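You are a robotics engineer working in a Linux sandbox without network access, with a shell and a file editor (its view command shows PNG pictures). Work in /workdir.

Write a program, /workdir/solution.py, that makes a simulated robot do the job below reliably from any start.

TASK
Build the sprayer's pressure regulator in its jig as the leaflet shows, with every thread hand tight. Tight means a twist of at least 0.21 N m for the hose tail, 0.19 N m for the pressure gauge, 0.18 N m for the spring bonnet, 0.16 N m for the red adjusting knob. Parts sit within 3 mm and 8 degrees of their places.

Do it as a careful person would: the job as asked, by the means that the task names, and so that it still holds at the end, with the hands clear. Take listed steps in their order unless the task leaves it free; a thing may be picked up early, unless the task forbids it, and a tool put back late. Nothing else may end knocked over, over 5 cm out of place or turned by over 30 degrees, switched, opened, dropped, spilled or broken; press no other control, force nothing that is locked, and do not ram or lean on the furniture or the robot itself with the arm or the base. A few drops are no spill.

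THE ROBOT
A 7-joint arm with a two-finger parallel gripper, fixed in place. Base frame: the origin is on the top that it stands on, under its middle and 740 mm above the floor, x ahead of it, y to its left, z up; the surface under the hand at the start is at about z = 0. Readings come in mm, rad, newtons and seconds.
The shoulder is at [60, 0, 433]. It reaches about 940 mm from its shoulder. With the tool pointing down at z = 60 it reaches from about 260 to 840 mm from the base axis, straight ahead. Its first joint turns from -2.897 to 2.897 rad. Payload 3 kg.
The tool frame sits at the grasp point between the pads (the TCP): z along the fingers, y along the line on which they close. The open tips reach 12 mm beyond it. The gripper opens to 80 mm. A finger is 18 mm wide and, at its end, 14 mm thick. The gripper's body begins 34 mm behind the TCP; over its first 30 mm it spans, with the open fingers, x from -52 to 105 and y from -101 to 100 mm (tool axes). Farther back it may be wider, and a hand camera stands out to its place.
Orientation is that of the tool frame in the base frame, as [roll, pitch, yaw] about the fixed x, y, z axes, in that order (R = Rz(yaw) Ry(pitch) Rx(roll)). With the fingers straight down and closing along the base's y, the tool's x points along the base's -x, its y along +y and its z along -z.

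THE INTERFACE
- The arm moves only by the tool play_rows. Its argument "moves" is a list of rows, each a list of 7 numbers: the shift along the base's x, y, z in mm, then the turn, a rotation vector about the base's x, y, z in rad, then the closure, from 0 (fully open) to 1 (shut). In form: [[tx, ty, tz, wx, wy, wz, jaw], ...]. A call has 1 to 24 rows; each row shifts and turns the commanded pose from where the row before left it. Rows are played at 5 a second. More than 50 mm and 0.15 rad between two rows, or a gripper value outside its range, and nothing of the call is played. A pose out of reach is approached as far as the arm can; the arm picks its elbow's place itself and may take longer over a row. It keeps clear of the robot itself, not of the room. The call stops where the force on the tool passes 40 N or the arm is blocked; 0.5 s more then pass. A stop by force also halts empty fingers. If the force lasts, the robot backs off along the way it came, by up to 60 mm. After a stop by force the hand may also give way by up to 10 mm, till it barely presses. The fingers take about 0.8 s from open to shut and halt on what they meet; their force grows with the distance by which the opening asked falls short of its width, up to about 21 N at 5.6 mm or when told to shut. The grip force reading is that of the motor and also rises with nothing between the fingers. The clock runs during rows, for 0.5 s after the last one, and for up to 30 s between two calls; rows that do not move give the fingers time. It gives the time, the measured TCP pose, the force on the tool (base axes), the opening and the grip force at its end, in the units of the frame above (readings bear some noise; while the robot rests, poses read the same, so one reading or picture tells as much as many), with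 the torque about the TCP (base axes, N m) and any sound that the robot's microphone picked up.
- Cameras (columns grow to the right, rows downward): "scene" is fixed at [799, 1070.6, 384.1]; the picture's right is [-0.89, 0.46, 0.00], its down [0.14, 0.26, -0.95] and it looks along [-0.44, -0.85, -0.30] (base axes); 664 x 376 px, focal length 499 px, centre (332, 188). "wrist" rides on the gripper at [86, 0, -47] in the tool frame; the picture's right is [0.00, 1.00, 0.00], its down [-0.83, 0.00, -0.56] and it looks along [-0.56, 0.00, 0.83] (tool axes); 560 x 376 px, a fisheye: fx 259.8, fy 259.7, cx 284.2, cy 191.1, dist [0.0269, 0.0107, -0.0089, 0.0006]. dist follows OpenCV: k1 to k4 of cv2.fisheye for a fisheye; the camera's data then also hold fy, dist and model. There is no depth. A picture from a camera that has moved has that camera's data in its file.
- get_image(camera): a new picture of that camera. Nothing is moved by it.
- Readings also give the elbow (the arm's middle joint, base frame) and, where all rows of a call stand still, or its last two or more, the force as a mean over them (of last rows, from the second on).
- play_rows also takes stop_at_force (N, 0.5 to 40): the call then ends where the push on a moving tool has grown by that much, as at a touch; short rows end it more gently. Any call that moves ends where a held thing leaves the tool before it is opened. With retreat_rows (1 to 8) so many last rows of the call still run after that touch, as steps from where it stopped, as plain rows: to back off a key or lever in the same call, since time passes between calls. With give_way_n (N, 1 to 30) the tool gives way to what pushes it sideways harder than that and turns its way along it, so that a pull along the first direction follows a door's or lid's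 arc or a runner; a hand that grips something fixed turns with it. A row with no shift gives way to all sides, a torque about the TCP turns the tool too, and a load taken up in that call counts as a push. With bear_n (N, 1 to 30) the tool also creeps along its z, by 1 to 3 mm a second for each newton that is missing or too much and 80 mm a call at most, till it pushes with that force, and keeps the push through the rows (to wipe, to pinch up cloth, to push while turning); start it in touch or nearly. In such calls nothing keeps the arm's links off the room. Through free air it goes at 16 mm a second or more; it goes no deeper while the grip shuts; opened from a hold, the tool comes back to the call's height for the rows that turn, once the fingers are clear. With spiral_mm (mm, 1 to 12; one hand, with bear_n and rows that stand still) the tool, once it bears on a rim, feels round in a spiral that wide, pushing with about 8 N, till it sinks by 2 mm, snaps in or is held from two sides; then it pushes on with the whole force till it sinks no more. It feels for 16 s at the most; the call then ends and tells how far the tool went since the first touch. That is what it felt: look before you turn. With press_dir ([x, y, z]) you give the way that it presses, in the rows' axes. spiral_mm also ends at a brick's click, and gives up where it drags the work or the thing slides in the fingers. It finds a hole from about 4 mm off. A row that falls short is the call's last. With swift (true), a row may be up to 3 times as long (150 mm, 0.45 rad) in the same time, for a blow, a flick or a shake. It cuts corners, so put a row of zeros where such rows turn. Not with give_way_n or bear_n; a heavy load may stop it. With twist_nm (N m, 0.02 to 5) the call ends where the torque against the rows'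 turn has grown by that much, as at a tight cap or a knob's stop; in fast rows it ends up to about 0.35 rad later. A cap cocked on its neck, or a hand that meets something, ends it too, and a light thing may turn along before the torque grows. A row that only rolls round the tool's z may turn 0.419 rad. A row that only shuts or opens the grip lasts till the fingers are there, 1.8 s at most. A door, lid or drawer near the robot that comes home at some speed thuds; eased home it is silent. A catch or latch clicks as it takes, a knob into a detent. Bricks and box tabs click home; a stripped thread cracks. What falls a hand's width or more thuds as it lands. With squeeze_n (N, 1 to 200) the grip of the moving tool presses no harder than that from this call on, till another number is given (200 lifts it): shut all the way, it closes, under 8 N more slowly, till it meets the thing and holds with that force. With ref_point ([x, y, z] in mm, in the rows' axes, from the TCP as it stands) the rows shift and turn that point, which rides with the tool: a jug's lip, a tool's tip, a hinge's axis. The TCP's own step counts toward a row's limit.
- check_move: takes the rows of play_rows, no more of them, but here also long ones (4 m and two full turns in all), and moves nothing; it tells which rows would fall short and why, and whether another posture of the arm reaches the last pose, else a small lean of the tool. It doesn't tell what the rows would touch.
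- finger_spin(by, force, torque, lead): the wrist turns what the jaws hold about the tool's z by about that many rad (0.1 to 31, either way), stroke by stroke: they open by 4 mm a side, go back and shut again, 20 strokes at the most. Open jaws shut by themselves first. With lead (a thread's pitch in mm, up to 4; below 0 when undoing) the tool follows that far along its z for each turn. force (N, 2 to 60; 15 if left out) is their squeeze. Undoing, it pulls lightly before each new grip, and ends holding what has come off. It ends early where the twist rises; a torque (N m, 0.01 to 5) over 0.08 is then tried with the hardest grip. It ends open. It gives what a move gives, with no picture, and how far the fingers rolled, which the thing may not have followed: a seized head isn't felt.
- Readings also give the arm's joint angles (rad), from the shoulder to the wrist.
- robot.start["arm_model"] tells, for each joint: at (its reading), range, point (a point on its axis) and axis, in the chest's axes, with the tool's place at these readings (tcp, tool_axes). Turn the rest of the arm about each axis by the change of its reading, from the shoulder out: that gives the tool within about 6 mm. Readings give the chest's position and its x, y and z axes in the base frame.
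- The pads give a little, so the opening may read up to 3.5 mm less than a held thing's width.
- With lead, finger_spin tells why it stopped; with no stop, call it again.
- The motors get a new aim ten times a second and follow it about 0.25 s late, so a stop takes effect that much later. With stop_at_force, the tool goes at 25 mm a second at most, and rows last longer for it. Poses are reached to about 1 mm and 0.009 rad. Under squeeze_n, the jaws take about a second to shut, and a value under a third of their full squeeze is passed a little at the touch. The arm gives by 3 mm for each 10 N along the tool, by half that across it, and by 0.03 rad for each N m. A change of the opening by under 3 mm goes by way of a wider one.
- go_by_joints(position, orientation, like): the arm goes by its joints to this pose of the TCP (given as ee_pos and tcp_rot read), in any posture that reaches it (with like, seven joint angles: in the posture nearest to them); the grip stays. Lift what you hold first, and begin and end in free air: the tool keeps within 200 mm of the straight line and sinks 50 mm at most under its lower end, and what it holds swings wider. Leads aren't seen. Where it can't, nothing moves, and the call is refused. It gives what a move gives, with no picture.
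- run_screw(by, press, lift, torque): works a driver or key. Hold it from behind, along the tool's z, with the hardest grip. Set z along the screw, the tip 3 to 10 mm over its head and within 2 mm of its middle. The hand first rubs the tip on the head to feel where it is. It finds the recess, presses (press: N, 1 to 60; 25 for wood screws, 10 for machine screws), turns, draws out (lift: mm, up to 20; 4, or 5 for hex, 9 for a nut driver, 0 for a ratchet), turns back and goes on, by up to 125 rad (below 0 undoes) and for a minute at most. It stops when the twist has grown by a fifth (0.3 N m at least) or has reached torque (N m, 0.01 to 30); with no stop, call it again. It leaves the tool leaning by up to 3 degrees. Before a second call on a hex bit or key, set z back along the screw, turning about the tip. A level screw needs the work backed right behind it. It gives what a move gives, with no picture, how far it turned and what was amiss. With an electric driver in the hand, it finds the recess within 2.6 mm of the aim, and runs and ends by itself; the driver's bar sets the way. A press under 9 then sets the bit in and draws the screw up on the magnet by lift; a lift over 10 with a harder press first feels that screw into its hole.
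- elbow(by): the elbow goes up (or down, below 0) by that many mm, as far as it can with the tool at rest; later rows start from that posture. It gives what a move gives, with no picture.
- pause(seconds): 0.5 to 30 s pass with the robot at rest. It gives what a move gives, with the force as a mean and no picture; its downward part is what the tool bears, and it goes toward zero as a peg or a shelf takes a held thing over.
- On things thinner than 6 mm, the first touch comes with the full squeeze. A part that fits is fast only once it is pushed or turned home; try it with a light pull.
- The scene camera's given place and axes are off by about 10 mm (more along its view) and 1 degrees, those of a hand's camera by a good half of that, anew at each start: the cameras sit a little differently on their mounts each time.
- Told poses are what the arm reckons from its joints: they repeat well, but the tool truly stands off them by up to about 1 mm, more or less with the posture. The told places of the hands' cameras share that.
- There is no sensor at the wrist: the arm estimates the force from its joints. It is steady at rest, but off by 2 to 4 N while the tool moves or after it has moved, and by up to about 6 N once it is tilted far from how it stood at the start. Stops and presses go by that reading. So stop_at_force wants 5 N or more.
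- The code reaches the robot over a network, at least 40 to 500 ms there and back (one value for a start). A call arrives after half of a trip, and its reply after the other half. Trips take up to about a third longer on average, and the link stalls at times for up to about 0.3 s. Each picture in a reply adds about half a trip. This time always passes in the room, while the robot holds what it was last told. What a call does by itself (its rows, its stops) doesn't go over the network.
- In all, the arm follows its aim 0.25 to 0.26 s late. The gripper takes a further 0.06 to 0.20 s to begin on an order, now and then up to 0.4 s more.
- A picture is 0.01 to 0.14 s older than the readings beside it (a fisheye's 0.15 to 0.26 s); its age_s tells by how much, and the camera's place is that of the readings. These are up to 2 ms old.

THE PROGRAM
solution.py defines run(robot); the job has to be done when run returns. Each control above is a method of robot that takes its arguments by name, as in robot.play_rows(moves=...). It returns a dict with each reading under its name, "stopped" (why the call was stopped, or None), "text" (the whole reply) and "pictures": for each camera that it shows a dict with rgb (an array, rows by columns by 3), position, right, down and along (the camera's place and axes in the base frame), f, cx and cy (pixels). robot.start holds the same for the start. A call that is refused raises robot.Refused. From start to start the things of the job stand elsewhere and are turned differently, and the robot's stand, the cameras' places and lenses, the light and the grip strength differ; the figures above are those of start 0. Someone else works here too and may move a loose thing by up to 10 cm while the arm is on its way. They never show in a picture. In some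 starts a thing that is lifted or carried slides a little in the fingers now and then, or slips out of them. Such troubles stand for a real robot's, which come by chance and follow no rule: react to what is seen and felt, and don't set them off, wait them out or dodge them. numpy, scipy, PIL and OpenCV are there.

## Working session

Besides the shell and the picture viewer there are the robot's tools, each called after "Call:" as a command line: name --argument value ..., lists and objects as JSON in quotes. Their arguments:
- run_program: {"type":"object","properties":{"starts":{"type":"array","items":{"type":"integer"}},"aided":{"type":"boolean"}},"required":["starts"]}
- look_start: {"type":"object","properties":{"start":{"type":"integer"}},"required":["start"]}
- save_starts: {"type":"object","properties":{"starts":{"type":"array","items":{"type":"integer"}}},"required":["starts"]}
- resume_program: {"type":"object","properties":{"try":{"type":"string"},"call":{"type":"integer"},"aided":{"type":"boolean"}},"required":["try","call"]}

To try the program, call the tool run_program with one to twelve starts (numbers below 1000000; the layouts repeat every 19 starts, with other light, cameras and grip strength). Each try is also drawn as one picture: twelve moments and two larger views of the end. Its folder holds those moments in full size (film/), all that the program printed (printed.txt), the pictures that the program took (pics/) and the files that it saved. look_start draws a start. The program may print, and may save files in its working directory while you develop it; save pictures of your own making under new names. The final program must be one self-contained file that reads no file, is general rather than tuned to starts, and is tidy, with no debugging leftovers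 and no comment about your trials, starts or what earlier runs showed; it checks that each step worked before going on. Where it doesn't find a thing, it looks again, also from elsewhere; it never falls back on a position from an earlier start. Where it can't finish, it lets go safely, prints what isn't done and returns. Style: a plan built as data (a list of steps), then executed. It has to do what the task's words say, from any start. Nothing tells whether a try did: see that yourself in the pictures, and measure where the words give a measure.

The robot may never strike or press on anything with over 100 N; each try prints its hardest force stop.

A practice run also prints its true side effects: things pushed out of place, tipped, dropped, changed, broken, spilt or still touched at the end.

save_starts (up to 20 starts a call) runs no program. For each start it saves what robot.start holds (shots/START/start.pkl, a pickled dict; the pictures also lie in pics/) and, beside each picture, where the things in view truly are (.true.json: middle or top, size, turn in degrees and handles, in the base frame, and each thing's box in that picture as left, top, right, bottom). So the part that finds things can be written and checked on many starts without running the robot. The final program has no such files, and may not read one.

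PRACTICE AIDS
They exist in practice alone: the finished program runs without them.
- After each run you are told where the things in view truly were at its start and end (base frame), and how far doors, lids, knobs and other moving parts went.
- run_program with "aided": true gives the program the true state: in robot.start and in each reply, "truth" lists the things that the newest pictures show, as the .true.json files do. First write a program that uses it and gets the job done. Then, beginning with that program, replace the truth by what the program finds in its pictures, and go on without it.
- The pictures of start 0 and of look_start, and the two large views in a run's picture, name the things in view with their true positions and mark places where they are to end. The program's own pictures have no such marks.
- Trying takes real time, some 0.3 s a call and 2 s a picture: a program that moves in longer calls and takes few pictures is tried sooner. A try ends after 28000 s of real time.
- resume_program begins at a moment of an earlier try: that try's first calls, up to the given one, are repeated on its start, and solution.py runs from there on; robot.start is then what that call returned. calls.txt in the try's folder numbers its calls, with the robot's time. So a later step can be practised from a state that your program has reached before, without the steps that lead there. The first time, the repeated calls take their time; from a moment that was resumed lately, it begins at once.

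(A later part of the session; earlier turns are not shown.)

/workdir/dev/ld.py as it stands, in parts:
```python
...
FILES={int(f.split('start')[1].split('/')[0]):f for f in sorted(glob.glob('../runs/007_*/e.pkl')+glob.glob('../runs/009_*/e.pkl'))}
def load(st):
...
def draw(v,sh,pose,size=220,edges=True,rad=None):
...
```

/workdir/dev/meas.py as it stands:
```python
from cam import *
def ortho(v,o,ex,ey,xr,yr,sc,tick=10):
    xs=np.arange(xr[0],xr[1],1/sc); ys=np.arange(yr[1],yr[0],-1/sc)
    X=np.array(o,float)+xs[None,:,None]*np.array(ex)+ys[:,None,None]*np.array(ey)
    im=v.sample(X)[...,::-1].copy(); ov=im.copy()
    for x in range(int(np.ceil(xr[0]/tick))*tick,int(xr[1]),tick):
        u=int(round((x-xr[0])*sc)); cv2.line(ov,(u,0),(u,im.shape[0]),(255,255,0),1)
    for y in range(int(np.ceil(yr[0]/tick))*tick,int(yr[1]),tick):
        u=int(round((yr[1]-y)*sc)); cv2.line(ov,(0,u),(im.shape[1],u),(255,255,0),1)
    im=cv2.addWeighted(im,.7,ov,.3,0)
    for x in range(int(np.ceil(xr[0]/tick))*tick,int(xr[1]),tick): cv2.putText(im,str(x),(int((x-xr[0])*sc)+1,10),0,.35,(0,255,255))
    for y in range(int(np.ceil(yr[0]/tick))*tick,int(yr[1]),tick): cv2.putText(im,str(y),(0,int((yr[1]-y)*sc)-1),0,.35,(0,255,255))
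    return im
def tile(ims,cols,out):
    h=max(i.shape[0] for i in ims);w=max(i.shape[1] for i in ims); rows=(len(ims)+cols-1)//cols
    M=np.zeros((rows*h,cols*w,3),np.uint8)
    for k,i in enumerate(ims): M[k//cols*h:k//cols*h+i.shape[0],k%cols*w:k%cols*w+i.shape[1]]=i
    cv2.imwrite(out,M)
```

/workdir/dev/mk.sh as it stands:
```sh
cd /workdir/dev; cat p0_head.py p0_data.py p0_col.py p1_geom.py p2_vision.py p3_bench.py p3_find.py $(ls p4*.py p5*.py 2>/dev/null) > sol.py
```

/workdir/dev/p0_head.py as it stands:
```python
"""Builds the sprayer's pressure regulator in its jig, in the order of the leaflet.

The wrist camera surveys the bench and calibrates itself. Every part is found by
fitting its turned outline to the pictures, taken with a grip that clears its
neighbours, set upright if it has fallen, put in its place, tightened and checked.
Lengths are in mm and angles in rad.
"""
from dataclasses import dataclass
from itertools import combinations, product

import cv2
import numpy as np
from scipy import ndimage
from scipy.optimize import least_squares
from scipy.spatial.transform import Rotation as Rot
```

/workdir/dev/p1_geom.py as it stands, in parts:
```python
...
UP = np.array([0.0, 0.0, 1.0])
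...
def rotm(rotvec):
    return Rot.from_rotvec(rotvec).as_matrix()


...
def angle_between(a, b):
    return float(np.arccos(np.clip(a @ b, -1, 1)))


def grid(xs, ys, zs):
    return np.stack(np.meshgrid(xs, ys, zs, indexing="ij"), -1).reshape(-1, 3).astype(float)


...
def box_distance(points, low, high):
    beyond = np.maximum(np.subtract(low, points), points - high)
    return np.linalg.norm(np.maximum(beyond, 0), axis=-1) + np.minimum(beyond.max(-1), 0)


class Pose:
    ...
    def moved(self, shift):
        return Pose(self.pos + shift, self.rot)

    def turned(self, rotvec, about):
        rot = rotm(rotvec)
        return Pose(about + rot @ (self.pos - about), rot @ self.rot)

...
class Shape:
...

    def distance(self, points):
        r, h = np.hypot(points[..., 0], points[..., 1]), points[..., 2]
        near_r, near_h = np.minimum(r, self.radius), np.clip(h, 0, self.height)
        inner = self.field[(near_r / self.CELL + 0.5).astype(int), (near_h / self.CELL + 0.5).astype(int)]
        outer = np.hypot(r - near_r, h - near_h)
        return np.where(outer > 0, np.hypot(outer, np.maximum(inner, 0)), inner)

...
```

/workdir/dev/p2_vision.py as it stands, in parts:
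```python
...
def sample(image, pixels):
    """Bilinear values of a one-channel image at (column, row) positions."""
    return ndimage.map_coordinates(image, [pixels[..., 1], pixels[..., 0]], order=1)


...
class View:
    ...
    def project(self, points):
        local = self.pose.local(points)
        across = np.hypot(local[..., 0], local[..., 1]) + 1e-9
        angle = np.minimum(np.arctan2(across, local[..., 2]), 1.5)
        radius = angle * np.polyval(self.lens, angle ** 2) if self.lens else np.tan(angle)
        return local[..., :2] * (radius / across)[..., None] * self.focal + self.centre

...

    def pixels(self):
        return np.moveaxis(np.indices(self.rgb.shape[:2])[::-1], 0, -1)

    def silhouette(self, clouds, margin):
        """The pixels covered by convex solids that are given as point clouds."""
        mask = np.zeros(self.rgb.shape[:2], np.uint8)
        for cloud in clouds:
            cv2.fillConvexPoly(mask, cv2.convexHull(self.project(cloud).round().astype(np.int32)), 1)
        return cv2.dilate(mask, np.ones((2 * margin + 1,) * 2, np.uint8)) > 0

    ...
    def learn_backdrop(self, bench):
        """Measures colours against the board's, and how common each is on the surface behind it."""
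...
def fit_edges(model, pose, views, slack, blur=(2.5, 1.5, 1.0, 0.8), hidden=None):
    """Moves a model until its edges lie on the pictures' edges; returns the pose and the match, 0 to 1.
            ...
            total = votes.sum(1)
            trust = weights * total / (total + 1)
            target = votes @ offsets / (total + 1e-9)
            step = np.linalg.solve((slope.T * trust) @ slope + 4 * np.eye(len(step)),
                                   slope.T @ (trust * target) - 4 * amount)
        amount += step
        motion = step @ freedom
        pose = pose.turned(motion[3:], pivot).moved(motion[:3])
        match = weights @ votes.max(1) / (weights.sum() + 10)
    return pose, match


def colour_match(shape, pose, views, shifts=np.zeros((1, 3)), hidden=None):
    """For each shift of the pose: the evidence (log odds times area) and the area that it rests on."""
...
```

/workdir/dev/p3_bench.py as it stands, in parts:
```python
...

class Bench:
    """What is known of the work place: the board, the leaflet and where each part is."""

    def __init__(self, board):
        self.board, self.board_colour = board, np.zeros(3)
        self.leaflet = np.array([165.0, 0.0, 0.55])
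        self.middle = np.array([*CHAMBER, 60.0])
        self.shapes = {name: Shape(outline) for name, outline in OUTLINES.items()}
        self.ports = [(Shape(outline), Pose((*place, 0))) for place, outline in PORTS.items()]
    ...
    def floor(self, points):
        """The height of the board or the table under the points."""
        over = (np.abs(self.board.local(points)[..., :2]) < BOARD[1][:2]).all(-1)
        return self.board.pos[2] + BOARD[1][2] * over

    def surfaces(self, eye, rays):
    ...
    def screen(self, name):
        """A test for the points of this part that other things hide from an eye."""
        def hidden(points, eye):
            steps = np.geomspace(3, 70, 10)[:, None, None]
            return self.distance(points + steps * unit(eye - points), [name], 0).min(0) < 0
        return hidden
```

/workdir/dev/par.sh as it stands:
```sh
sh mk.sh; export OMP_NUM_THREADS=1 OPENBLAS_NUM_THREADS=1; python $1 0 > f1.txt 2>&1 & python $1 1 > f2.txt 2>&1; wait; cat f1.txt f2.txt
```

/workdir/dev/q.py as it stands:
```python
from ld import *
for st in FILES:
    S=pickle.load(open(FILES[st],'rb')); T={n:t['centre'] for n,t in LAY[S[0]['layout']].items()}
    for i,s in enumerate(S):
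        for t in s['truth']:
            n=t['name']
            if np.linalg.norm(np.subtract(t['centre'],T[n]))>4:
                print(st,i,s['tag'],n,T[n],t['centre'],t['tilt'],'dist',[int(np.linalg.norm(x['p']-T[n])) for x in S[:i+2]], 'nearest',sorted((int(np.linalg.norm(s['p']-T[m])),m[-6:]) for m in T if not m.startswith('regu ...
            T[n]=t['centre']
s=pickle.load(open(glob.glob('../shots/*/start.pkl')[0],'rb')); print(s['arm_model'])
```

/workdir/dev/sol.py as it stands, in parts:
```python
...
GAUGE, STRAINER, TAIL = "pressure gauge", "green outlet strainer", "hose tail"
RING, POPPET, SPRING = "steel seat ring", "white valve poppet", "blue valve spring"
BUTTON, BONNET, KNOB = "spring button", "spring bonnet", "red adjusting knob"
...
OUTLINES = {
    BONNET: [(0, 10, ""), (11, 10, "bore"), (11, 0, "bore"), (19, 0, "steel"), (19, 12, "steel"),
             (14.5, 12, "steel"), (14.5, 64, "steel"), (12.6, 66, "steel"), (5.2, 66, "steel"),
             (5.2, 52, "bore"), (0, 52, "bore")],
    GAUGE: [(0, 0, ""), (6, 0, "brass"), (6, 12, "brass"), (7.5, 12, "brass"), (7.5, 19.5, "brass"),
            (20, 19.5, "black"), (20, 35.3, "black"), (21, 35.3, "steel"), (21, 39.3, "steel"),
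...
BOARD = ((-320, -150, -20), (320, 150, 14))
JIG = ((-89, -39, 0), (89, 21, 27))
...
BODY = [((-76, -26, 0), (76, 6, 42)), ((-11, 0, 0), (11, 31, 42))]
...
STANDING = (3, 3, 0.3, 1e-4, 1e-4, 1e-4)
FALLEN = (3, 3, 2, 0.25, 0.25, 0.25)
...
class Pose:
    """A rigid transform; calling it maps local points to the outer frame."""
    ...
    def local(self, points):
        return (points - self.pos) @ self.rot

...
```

```bash
cd /workdir/dev; sed -i "s/if np.linalg.norm(np.subtract/if n in T and np.linalg.norm(np.subtract/" q.py; python q.py
```

```text
35 18 blue valve spring blue valve spring [552.0, 161.0, 29.0] [477.0, 185.0, 29.0] 0 dist [391, 282, 257, 351, 329, 334, 229, 257, 253, 181, 181, 182, 330, 282, 277, 264, 307, 262, 82, 244] nearest [(82, 'spring'), (204, 'poppet'), (218, 'bonnet')]
42 16 hose tail hose tail [212.0, 547.0, 38.0] [175.0, 592.0, 38.0] 0 dist [229, 270, 163, 229, 229, 253, 196, 292, 228, 103, 103, 103, 219, 153, 115, 190, 61, 184] nearest [(61, 'e tail'), (123, 'button'), (161, 't ring')]
46 14 pressure gauge pressure gauge [316.0, 368.0, 34.0] [334.0, 286.0, 34.0] 180 dist [336, 268, 307, 434, 414, 393, 246, 196, 237, 213, 213, 213, 149, 149, 73, 116] nearest [(73, ' gauge'), (107, 'bonnet'), (153, 'poppet')]
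56 16 hose tail hose tail [387.0, 6.0, 38.0] [305.0, 46.0, 38.0] 0 dist [312, 312, 190, 321, 348, 357, 245, 245, 192, 148, 148, 148, 148, 148, 245, 207, 61, 199] nearest [(61, 'e tail'), (102, 't ring'), (127, 'button')]
{'at': [0.62448, -0.07313, 0.04171, 2.40908, 0.00454, 0.80529, 0.66392], 'range': [[-2.86234, 2.86234], [-1.72788, 1.72788], [-2.86234, 2.86234], [0.10472, 3.03687], [-2.86234, 2.86234], [-0.57596, 3.12414], [-3.64774, 2.07694]], 'point': [[60.0, 0.0, 0.0], [60.0, 0.0, 0.0], [41.3, -13.5, 315.2], [106.0, 37.4, 321.2], [369.0, 243.3, 114.7], [369.0, 243.3, 114.7], [438.4, 297.5, 7.7]], 'axis': [[0.0, 0.0, 1.0], [-0.5846, 0.8113, 0.0], [-0.0592, -0.0427, 0.9973], [-0.6179, 0.7862, -0.003], [0.5683, 0.4439, -0.6928], [-0.6155, 0.7882, 0.0002], [0.0, 0.0002, -1.0]], 'slides': [False, False, False, False, False, False, False], 'tcp': [438.4, 297.5, -92.3], 'tool_axes': [[-1.0, 0.0009, 0.0], [0.0009, 1.0, 0.0002], [0.0, 0.0002, -1.0]]}
```

```bash
cd /workdir/dev; cat > q.py <<'E'
from ld import *
ims=[]
for st,n in ((29,POPPET),(36,TAIL),(52,KNOB),(46,GAUGE)):
    B,V=load(st); sh=B.shapes[n]; c=np.array(V[1].T[n]['centre']); print(st,n,c,B.board.local(c),V[1].T[n]['tilt'],len([v for v in V if v.tag=='survey']))
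    row=[draw(v,sh,Pose(c-sh.middle),130,False,sh.reach*2) for v in V if v.tag in('survey','start')]
    ims+=row+[row[0]*0]*(12-len(row))
tile(ims,12,'../m0.png')
E
python q.py
```

```text
29 white valve poppet [392. 134.  29.] [  -8.18 -145.66   28.61] 0 11
36 hose tail [601.  68.  38.] [ 76.53 146.97  38.04] 0 11
52 red adjusting knob [308. 279.  19.] [  84.07 -159.07   19.37] 0 11
46 pressure gauge [316. 368.  34.] [-133.79  137.93   33.58] 0 11
```

View /workdir/m0.png

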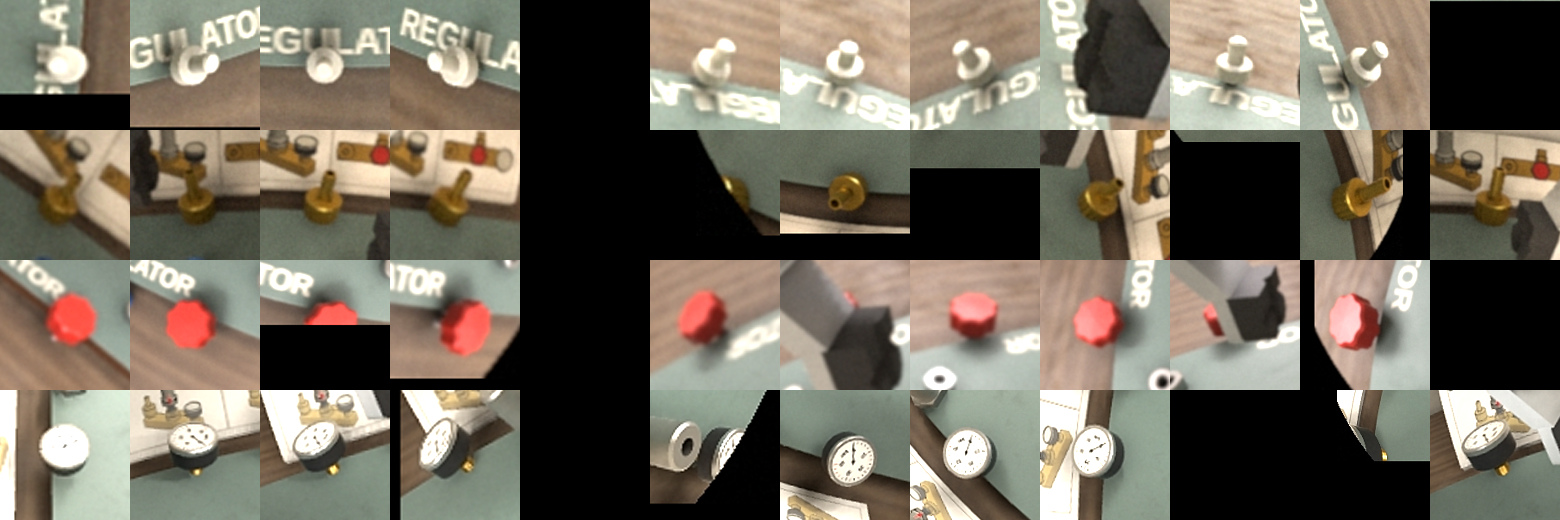

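```bash
cd /workdir/dev; python - <<'E'
s=open('p3_bench.py').read()
s=s.replace('''        """The height of the board or the table under the points."""
        over = (np.abs(self.board.local(points)[..., :2]) < BOARD[1][:2]).all(-1)
        return self.board.pos[2] + BOARD[1][2] * over
''','''        """The height of the table, the board, the jig or the body under the points."""
        flat = self.board.local(points)[..., :2]
        tops = [high[2] * (box_distance(flat, low[:2], high[:2]) < 0) for low, high in (BOARD, JIG, *BODY)]
        return self.board.pos[2] + np.max(tops, axis=0)
''')
open('p3_bench.py','w').write(s)
E
cat > p3_find.py <<'E'

    def centre(self, name):
        return self.parts[name](self.shapes[name].middle)

    def likely_places(self, name, views, count):
        """The places on the table and on the board where the views agree best on the part's colours."""
        shape, cell = self.shapes[name], 3
        xs, ys = np.arange(-480, 480, cell), np.arange(-420, 230, cell)
        flat = grid(xs, ys, [0]).reshape(len(xs), -1, 3)
        ground = np.stack([self.board(flat)] * 2)
        ground[1, ..., 2] = np.maximum(self.floor(ground[0]), BOARD[1][2])
        ground[..., 2] += 0.55 * shape.height
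        others = [pose(self.shapes[other].rim) for other, pose in self.parts.items() if other != name]
        total, seen = np.zeros((2, *ground.shape[:3]))
        for view in views:
            free, pixels = ~view.silhouette(others, 1), view.project(ground)
            odds = np.max([view.odds(material) for material in set(shape.materials)], axis=0)
            weight = 1 / (0.5 + ((ground - view.pose.pos) ** 2).sum(-1) / 250 ** 2)
            total += weight * sample(odds * free, pixels)
            seen += weight * sample(view.usable * free, pixels)
        blur = 0.45 * shape.radius / cell
        total, seen = (ndimage.gaussian_filter(layer, (0, blur, blur)) for layer in (total, seen))
        edge = box_distance(flat[..., :2], BOARD[0][:2], BOARD[1][:2])
        score = np.where(np.stack([edge > -5, edge < 8]) & (seen > 0.2), (total - 0.6) / (seen + 0.3), -9)
        peaks = (score == ndimage.maximum_filter(score, int(2.4 * shape.reach / cell))) & (score > -9)
        return ground[peaks][np.argsort(-score[peaks])[:count]]

    def rate(self, name, pose, views, slack):
        """Fits a part's pose to the views; returns how convincing that is, and the pose."""
        shape, hidden = self.shapes[name], self.screen(name)
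        pose, match = fit_edges(shape, pose, views, slack, hidden=hidden)
        evidence, area = colour_match(shape, pose, views, hidden=hidden)
        gap = self.distance(pose(shape.rim), [name]).min()
        return Sighting(match + 0.12 * evidence[0] / (area[0] + 30) - 0.04 * max(0, abs(gap) - 1.5), pose)

    def identify(self, name, place, views):
        """Tries the part standing and fallen about a place; returns the best sighting."""
        shape = self.shapes[name]
        views = sorted(views, key=lambda view: np.linalg.norm(view.pose.pos - place) + 999 * (not view.shows(place)))
        ticks = np.linspace(-0.55, 0.55, 7) * shape.reach
        views, shifts, standing, fallen = views[:5], grid(ticks, ticks, [0]), [], []
        for level in set(self.floor(place + 1.5 * shifts)):
            for tilt, yaw in [(0, 0), (np.pi, 0), *product((1.0, 1.55, 1.95), np.arange(12) * np.pi / 6)]:
                pose = shape.laid([*place[:2], level], tilt, yaw)
                sunk = -self.distance(pose(shape.rim[::3]) + shifts[:, None], [name]).min(1)
                evidence, area = colour_match(shape, pose, views, shifts)
                evidence -= 0.3 * area * np.maximum(sunk - 2, 0)
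                (fallen if 0 < tilt < 3 else standing).append((evidence.max(), pose.moved(shifts[evidence.argmax()])))
        fallen.sort(key=lambda guess: -guess[0])
        best = max(self.rate(name, pose, views, FALLEN) for _, pose in fallen[:8])
        mirrored = best.pose.turned(np.pi * best.pose.rot[:, 1], best.pose(shape.middle))
        sightings = [self.rate(name, pose, views, FALLEN) for pose in (best.pose, mirrored)]
        sightings += [self.rate(name, pose, views, STANDING) for _, pose in standing]
        return max(sightings, key=lambda s: s.rating + 0.04 * (s.pose.tilt < 0.01) + 0.02 * (s.pose.tilt > 3.13))

    def search(self, names, views, count=4):
        """The best sightings of parts that look alike, each at a place of its own."""
        places = [place for name in names for place in self.likely_places(name, views, count)]
        options = [[self.identify(name, place, views) for place in places] for name in names]
        apart = [choice for choice in product(*options)
                 if all(np.linalg.norm(a.pose(6 * UP) - b.pose(6 * UP)) > 15 for a, b in combinations(choice, 2))]
        return dict(zip(names, max(apart, key=lambda choice: sum(s.rating for s in choice), default=())))
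E
python - <<'E'
s=open('p1_geom.py').read()
s=s.replace('''    def distance(self, points):
        r, h =''','''    def laid(self, spot, tilt, yaw):
        """The pose in which it touches the spot's level with its middle over the spot."""
        rot = rotm(yaw * UP) @ rotm([0, tilt, 0])
        return Pose(spot - np.r_[(rot @ self.middle)[:2], (self.rim @ rot[2]).min()], rot)

    def distance(self, points):
        r, h =''')
open('p1_geom.py','w').write(s)
s=open('p2_vision.py').read()
s=s.replace('''    def pixels(self):''','''    def shows(self, point):
        return sample(self.usable, self.project(point[None]))[0] > 0.5

    def pixels(self):''')
open('p2_vision.py','w').write(s)
s=open('p3_bench.py').read()
s=s.replace('''class Bench:''','''@dataclass(order=True)
class Sighting:
    rating: float
    pose: Pose = field(compare=False)


class Bench:''')
open('p3_bench.py','w').write(s)
s=open('p0_head.py').read().replace('import dataclass','import dataclass, field'); open('p0_head.py','w').write(s)
E
cat > t5.py <<'E'
from ld import *
GT=pickle.load(open('gt.pkl','rb'))
for st in list(FILES)[int(sys.argv[1])::2]:
    B,V=load(st); W=[v for v in V if v.tag=='survey']; t0=time.time()
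    for v in W: v.learn_backdrop(B)
    line=[]; N=list(OUTLINES)
    for g in [[n] for n in N[:7]]+[N[7:]]:
      for n,s in B.search(g,W,3).items():
        c=np.array(W[-1].T[n]['centre']); g=Pose(*GT[st,n]); B.parts[n]=p=s.pose
        e=np.linalg.norm(B.centre(n)-c); a=np.degrees(angle_between(p.axis,g.axis))
        line.append('%s %.2f%s'%(n.split()[-1][:3],s.rating,'' if e<3.5 and a<8 else ' !%.0fmm,%.0fdeg'%(e,a)))
    print(st,' | '.join(line),'%.0fs'%(time.time()-t0),flush=True)
E
sh par.sh t5.py
```

```text
19 bon 0.69 | gau 0.69 | kno 0.83 | tai 0.92 | spr 1.05 | str 1.00 | pop 0.84 | rin 0.64 | but 1.00 30s
29 bon 0.71 | gau 0.60 | kno 0.89 | tai 0.86 | spr 1.12 | str 1.01 | pop 0.80 | rin 0.72 | but 0.94 30s
35 bon 0.68 | gau 0.60 | kno 0.78 | tai 1.01 | spr 1.06 | str 1.00 | pop 0.96 | rin 0.59 | but 0.94 31s
40 bon 0.70 | gau 0.69 | kno 0.93 | tai 1.02 | spr 1.05 | str 0.89 | pop 0.82 | rin 0.65 | but 0.73 33s
42 bon 0.70 | gau 0.81 | kno 0.90 | tai 0.97 | spr 1.07 | str 0.97 | pop 0.97 | rin 0.65 !464mm,49deg | but 0.98 31s
45 bon 0.70 | gau 0.58 | kno 0.59 | tai 0.96 | spr 0.98 | str 0.91 | pop 0.79 | rin 0.80 | but 1.00 30s
47 bon 0.72 | gau 0.65 | kno 0.92 | tai 0.97 | spr 0.98 | str 0.91 | pop 1.02 | rin 0.76 | but 0.76 39s
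50 bon 0.62 | gau 0.64 | kno 0.81 | tai 0.91 | spr 1.07 | str 0.93 | pop 0.93 | rin 0.68 | but 0.76 35s
53 bon 0.59 | gau 0.78 | kno 0.90 | tai 0.93 | spr 1.03 | str 0.98 | pop 0.89 | rin 0.77 | but 0.64 32s
20 bon 0.69 | gau 0.58 | kno 0.89 | tai 0.76 | spr 0.98 | str 0.95 | pop 0.74 | rin 0.61 | but 1.00 31s
32 bon 0.70 | gau 0.65 | kno 0.79 | tai 0.92 | spr 0.85 | str 0.79 | pop 0.76 | rin 0.45 !4mm,89deg | but 0.76 31s
36 bon 0.71 | gau 0.79 | kno 0.95 | tai 0.89 | spr 1.05 | str 0.98 | pop 0.93 | rin 0.55 !274mm,54deg | but 0.84 !2mm,12deg 34s
41 bon 0.69 | gau 0.56 | kno 0.90 | tai 1.00 | spr 1.13 | str 0.87 | pop 0.83 | rin 0.67 | but 0.95 36s
44 bon 0.76 | gau 0.74 | kno 0.72 | tai 0.98 | spr 1.01 | str 0.86 | pop 1.00 | rin 0.65 | but 0.83 36s
46 bon 0.73 | gau 0.63 | kno 0.79 | tai 0.86 | spr 0.99 | str 0.94 | pop 0.82 | rin 0.70 | but 0.63 33s
49 bon 0.72 | gau 0.49 | kno 0.87 | tai 0.98 | spr 0.88 | str 1.02 | pop 0.84 | rin 0.71 | but 0.63 35s
52 bon 0.66 | gau 0.68 | kno 0.78 | tai 0.97 | spr 1.01 | str 1.00 | pop 0.89 | rin 0.65 | but 0.90 36s
56 bon 0.68 | gau 0.64 | kno 0.83 | tai 0.72 | spr 1.07 | str 0.99 | pop 0.92 | rin 0.60 | but 0.93 30s
```

```bash
cd /workdir/dev; cat > q.py <<'E'
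from ld import *
GT=pickle.load(open('gt.pkl','rb'))
ims=[]
for st in (42,36,32):
    B,V=load(st); W=[v for v in V if v.tag=='survey']; n=RING; sh=B.shapes[n]
    for v in W: v.learn_backdrop(B)
    B.parts={m:Pose(*GT[st,m]) for m in OUTLINES}
    s=B.search([n],W,5)[n]; print(st,s.rating,B.board.local(s.pose.pos),B.board.local(B.centre(n)))
    for p in (s.pose,B.parts[n]):
        c=p(sh.middle); U=sorted(W,key=lambda v:np.linalg.norm(v.pose.pos-c)+999*(not v.shows(c)))[:5]
        print(fit_edges(sh,p,U,FALLEN,hidden=B.screen(n))[1],colour_match(sh,p,U,hidden=B.screen(n)))
        ims+=[draw(v,sh,p,150,True,sh.reach*2) for v in U]
tile(ims,10,'../m0.png')
E
python q.py
```

```text
42 0.6500409342821258 [ 165.7  -421.03    6.48] [-178.74 -115.08   19.99]
0.44297786186795346 (array([1100.87]), array([541.85]))
0.4612947241299383 (array([2318.64]), array([1630.13]))
36 0.5494614349354848 [ 181.06 -419.8    14.26] [  71.53 -165.3     9.97]
0.4477311244897994 (array([332.59]), array([518.56]))
0.47505072642516594 (array([285.77]), array([1424.34]))
32 0.5253408200068094 [-106.42 -409.87    5.21] [-98.69 156.47   9.82]
0.35607108205584986 (array([614.59]), array([671.94]))
0.531166729761272 (array([774.43]), array([1153.65]))
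```

View /workdir/m0.png

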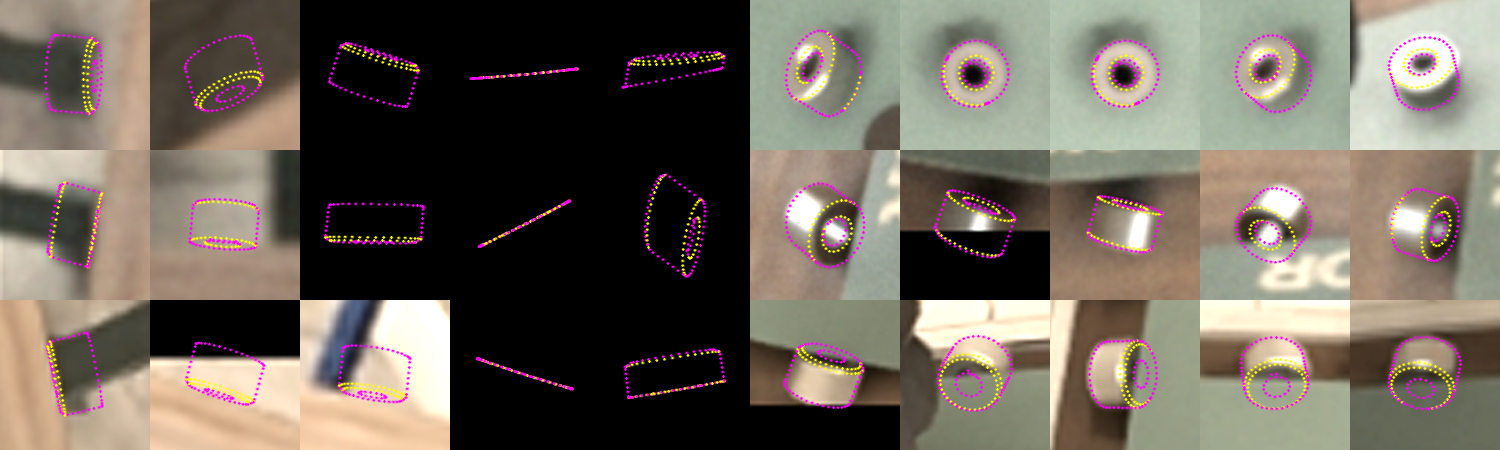

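```bash
cd /workdir/dev; python - <<'E'
s=open('p3_find.py').read()
s=s.replace("np.arange(-420, 230, cell)","np.arange(-360, 230, cell)").replace("(area[0] + 30)","(area[0] + 80)")
s=s.replace("def identify(self, name, place, views):","def identify(self, name, place, views, tries=8):").replace("fallen[:8]","fallen[:tries]")
open('p3_find.py','w').write(s)
s=open('p2_vision.py').read()
s=s.replace("(weights.sum() + 10)","(weights.sum() + 25)")
open('p2_vision.py','w').write(s)
E
cat ../runs/006_start5/printed.txt | cut -c1-330 | head -60; ls ../runs/006_start5
```

```text
    [([763.0, 81.0, 34.0], -36.0, 0, [14.0, 54.0])]
    [([763.0, 81.0, 34.0], -36.0, 0, [14.0, 54.0])]
at pressure gauge 7.0 [763.8, 81.1, 45.5] F [1.0, -1.2, -1.1] T [0.16, 0.15, 0.03] w 80.2 0.0 
shut 9.8 [763.9, 81.0, 45.5] F [0.9, -1.2, -1.1] T [0.12, 0.17, 0.11] w 40.7 20.0 mean force: [0.94, -1.19, -1.12]
    [([562.0, 169.0, 118.0], 54.0, 0, [98.0, 138.0])]
over 17.5 [562.6, 170.7, 87.4] F [-1.1, -0.6, -1.9] T [0.08, -0.14, -0.04] w 40.7 20.1 
down 19.1 [562.6, 170.7, 80.1] F [-0.1, -0.5, 1.3] T [0.01, 0.03, -0.03] w 40.7 19.8 stopped in row 5: the force on the tool changed by as much as was asked; the commanded pose now lies on the row's line, as far along as the tool got
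rest 20.3 [562.6, 170.7, 80.1] F [0.2, -0.3, 1.2] T [0.0, 0.06, -0.04] w 40.7 20.2 mean force: [0.18, -0.36, 1.16]
    [([562.0, 170.0, 68.0], 54.0, 0, [48.0, 88.0])]
spiral 37.6 [562.1, 170.7, 78.8] F [-5.7, -2.1, 12.3] T [-0.09, 0.18, -0.18] w 40.7 19.9 mean force: [0.54, -0.33, 7.0] | the tool went since the first touch: [-0.4, 0.2, -1.3]
    [([562.0, 170.0, 68.0], 57.0, 0, [48.0, 88.0])]
spin 102.4 [561.4, 168.9, 75.4] F [1.0, -1.5, -0.4] T [0.15, 0.17, -0.06] w 61.6 0.1 mean force: [0.94, -1.16, -0.95] | fingers rolled: 19.373 | strokes: 7
    [([562.0, 169.0, 64.0], 27.0, 0, [44.0, 84.0])]
spin 138.3 [562.0, 170.0, 73.8] F [1.2, -1.3, -1.1] T [0.14, 0.14, 0.04] w 61.6 0.0 mean force: [1.08, -1.15, -1.21] | fingers rolled: 5.445 | strokes: 4 | stopped: the twist at the wrist rose to the torque asked for
    [([562.0, 170.0, 63.0], 62.0, 0, [43.0, 83.0])]
    [([562.0, 170.0, 63.0], 62.0, 0, [43.0, 83.0])]
    [([267.0, 203.0, 26.0], 9.0, 0, [14.0, 37.0])]
    [([267.0, 203.0, 26.0], 9.0, 0, [14.0, 37.0])]
at green outlet strainer 152.2 [266.5, 202.6, 39.6] F [0.7, -0.3, -1.0] T [0.01, 0.24, 0.04] w 79.8 0.1 
shut 155.1 [266.8, 202.8, 40.6] F [0.4, -0.3, 0.0] T [0.11, 0.06, -0.02] w 16.7 19.6 mean force: [0.27, -0.35, 0.03]
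    [([439.0, 170.0, 116.0], 99.0, 1, [104.0, 128.0])]
over 162.8 [437.8, 170.3, 87.7] F [0.3, -0.8, 0.5] T [0.07, 0.08, 0.08] w 16.7 20.2 
down 165.6 [437.8, 169.9, 70.5] F [1.1, -0.4, -0.5] T [0.04, 0.24, 0.05] w 16.7 20.2 stopped in row 11: the force on the tool changed by as much as was asked; the commanded pose now lies on the row's line, as far along as the tool got
rest 166.8 [437.9, 169.9, 70.5] F [1.4, -0.9, -0.1] T [0.03, 0.24, 0.12] w 16.7 20.0 mean force: [1.46, -0.91, -0.06]
    [([438.0, 170.0, 56.0], 100.0, 1, [44.0, 67.0])]
    [([438.0, 170.0, 54.0], 101.0, 0, [42.0, 65.0])]
    [([282.0, 307.0, 38.0], 143.0, 0, [14.0, 62.0])]
    [([282.0, 307.0, 38.0], 143.0, 0, [14.0, 62.0])]
at hose tail 176.7 [282.1, 307.1, 31.7] F [0.0, 0.0, 1.0] T [-0.08, 0.07, -0.05] w 80.2 0.1 
shut 179.6 [282.2, 307.1, 31.6] F [0.2, 0.1, 0.6] T [-0.14, 0.05, -0.03] w 30.8 20.0 mean force: [0.21, -0.05, 0.74]
    [([438.0, 170.0, 136.0], 143.0, 0, [112.0, 160.0])]
over 186.1 [438.0, 170.0, 88.1] F [0.3, -1.3, -0.8] T [0.05, 0.03, 0.04] w 30.8 20.7 
down 188.8 [438.0, 170.4, 71.1] F [0.5, -0.7, 2.4] T [0.11, 0.05, 0.2] w 30.8 20.6 stopped in row 10: the force on the tool changed by as much as was asked; the commanded pose now lies on the row's line, as far along as the tool got
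rest 190.0 [438.0, 170.4, 71.1] F [1.0, -0.7, 1.9] T [0.12, 0.06, 0.22] w 30.8 20.2 mean force: [0.9, -0.78, 1.92]
    [([438.0, 170.0, 77.0], 143.0, 0, [53.0, 101.0])]
spiral 196.3 [438.4, 170.1, 70.7] F [-1.4, -1.4, 0.8] T [0.08, 0.05, -0.02] w 30.8 20.0 mean force: [-0.8, -0.53, 7.65] | the tool went since the first touch: [0.5, -0.4, -0.4] | stopped in row 8: it sank and bears again, or is held from two sides; the commanded pose is now the measured one
    [([438.0, 169.0, 77.0], 143.0, 0, [53.0, 101.0])]
spin 260.1 [438.2, 170.0, 64.4] F [0.2, -1.0, 0.4] T [0.02, 0.13, 0.07] w 47.5 0.1 mean force: [0.35, -0.77, 0.01] | fingers rolled: 19.548 | strokes: 7
    [([438.0, 170.0, 72.0], 131.0, 0, [48.0, 96.0])]
spin 335.6 [438.3, 170.8, 64.5] F [1.4, -1.1, -0.1] T [0.07, 0.12, -0.05] w 47.1 0.1 mean force: [1.38, -1.0, 0.04] | fingers rolled: 6.842 | strokes: 9 | stopped: the twist at the wrist rose to the torque asked for
    [([439.0, 170.0, 72.0], 128.0, 0, [48.0, 96.0])]
    [([439.0, 170.0, 72.0], 128.0, 0, [48.0, 96.0])]
    [([646.0, 152.0, 20.0], -4.0, 0, [14.0, 26.0])]
    [([646.0, 152.0, 20.0], -4.0, 0, [14.0, 26.0])]
at steel seat ring 350.3 [645.8, 152.3, 33.1] F [-1.3, 0.2, 7.0] T [0.11, 0.84, 0.0] w 80.2 0.1 
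shut 353.4 [646.0, 152.2, 33.3] F [-2.7, -0.7, 9.2] T [0.06, 0.72, -0.01] w 19.0 19.9 mean force: [-2.34, -0.56, 9.06]
    [([501.0, 170.0, 117.0], 85.0, 1, [110.0, 123.0])]
over 361.2 [500.1, 169.5, 84.9] F [0.4, -0.7, -0.2] T [-0.05, 0.11, -0.06] w 19.0 19.9 
down 363.1 [500.9, 169.8, 76.1] F [0.3, -0.8, 0.3] T [-0.07, 0.09, -0.04] w 19.0 20.0 stopped in row 7: the force on the tool changed by as much as was asked; the commanded pose now lies on the row's line, as far along as the tool got
rest 364.3 [500.0, 170.5, 76.2] F [0.8, -0.6, -0.5] T [0.01, 0.08, 0.02] w 19.0 19.9 mean force: [0.77, -0.63, -0.15]
    [([500.0, 170.0, 63.0], 86.0, 1, [57.0, 69.0])]
    [([500.0, 170.0, 50.0], 86.0, 0, [44.0, 56.0])]
    [([521.0, 100.0, 29.0], 44.0, 0, [14.0, 44.0])]
    [([521.0, 100.0, 29.0], 44.0, 0, [14.0, 44.0])]
at white valve poppet 373.6 [521.0, 100.6, 51.7] F [0.0, -1.1, 0.9] T [0.09, 0.08, 0.07] w 80.2 0.0 stops so far: 1, the hardest at 40 N | stopped in row 3: the force on the tool passed its limit at 40 N (the readings are from after the stop); the commanded pose is now the measured one
shut 377.1 [521.0, 100.8, 51.8] F [0.8, -0.7, -0.8] T [-0.04, 0.1, 0.06] w 8.4 20.1 mean force: [0.76, -0.65, -0.81] | stops so far: 1, the hardest at 40 N
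    [([501.0, 169.0, 107.0], 133.0, 3, [91.0, 123.0])]
over 384.6 [500.6, 169.6, 100.1] F [0.1, -1.1, -0.4] T [0.18, -0.04, 0.04] w 8.4 20.2 stops so far: 1, the hardest at 40 N
down 387.0 [500.5, 170.0, 86.7] F [1.2, -1.1, -0.3] T [0.07, 0.12, 0.16] w 8.4 20.0 stops so far: 1, the hardest at 40 N | stopped in row 9: the force on the tool changed by as much as was asked; the commanded pose now lies on the row's line, as far along as the tool got
rest 388.2 [500.5, 170.0, 86.7] F [0.9, -1.2, -0.6] T [0.09, 0.14, 0.17] w 8.4 20.4 mean force: [0.99, -1.09, -0.51] | stops so far: 1, the hardest at 40 N
calls.txt
e.pkl
film
film.png
pics
printed.txt
solution.py
```

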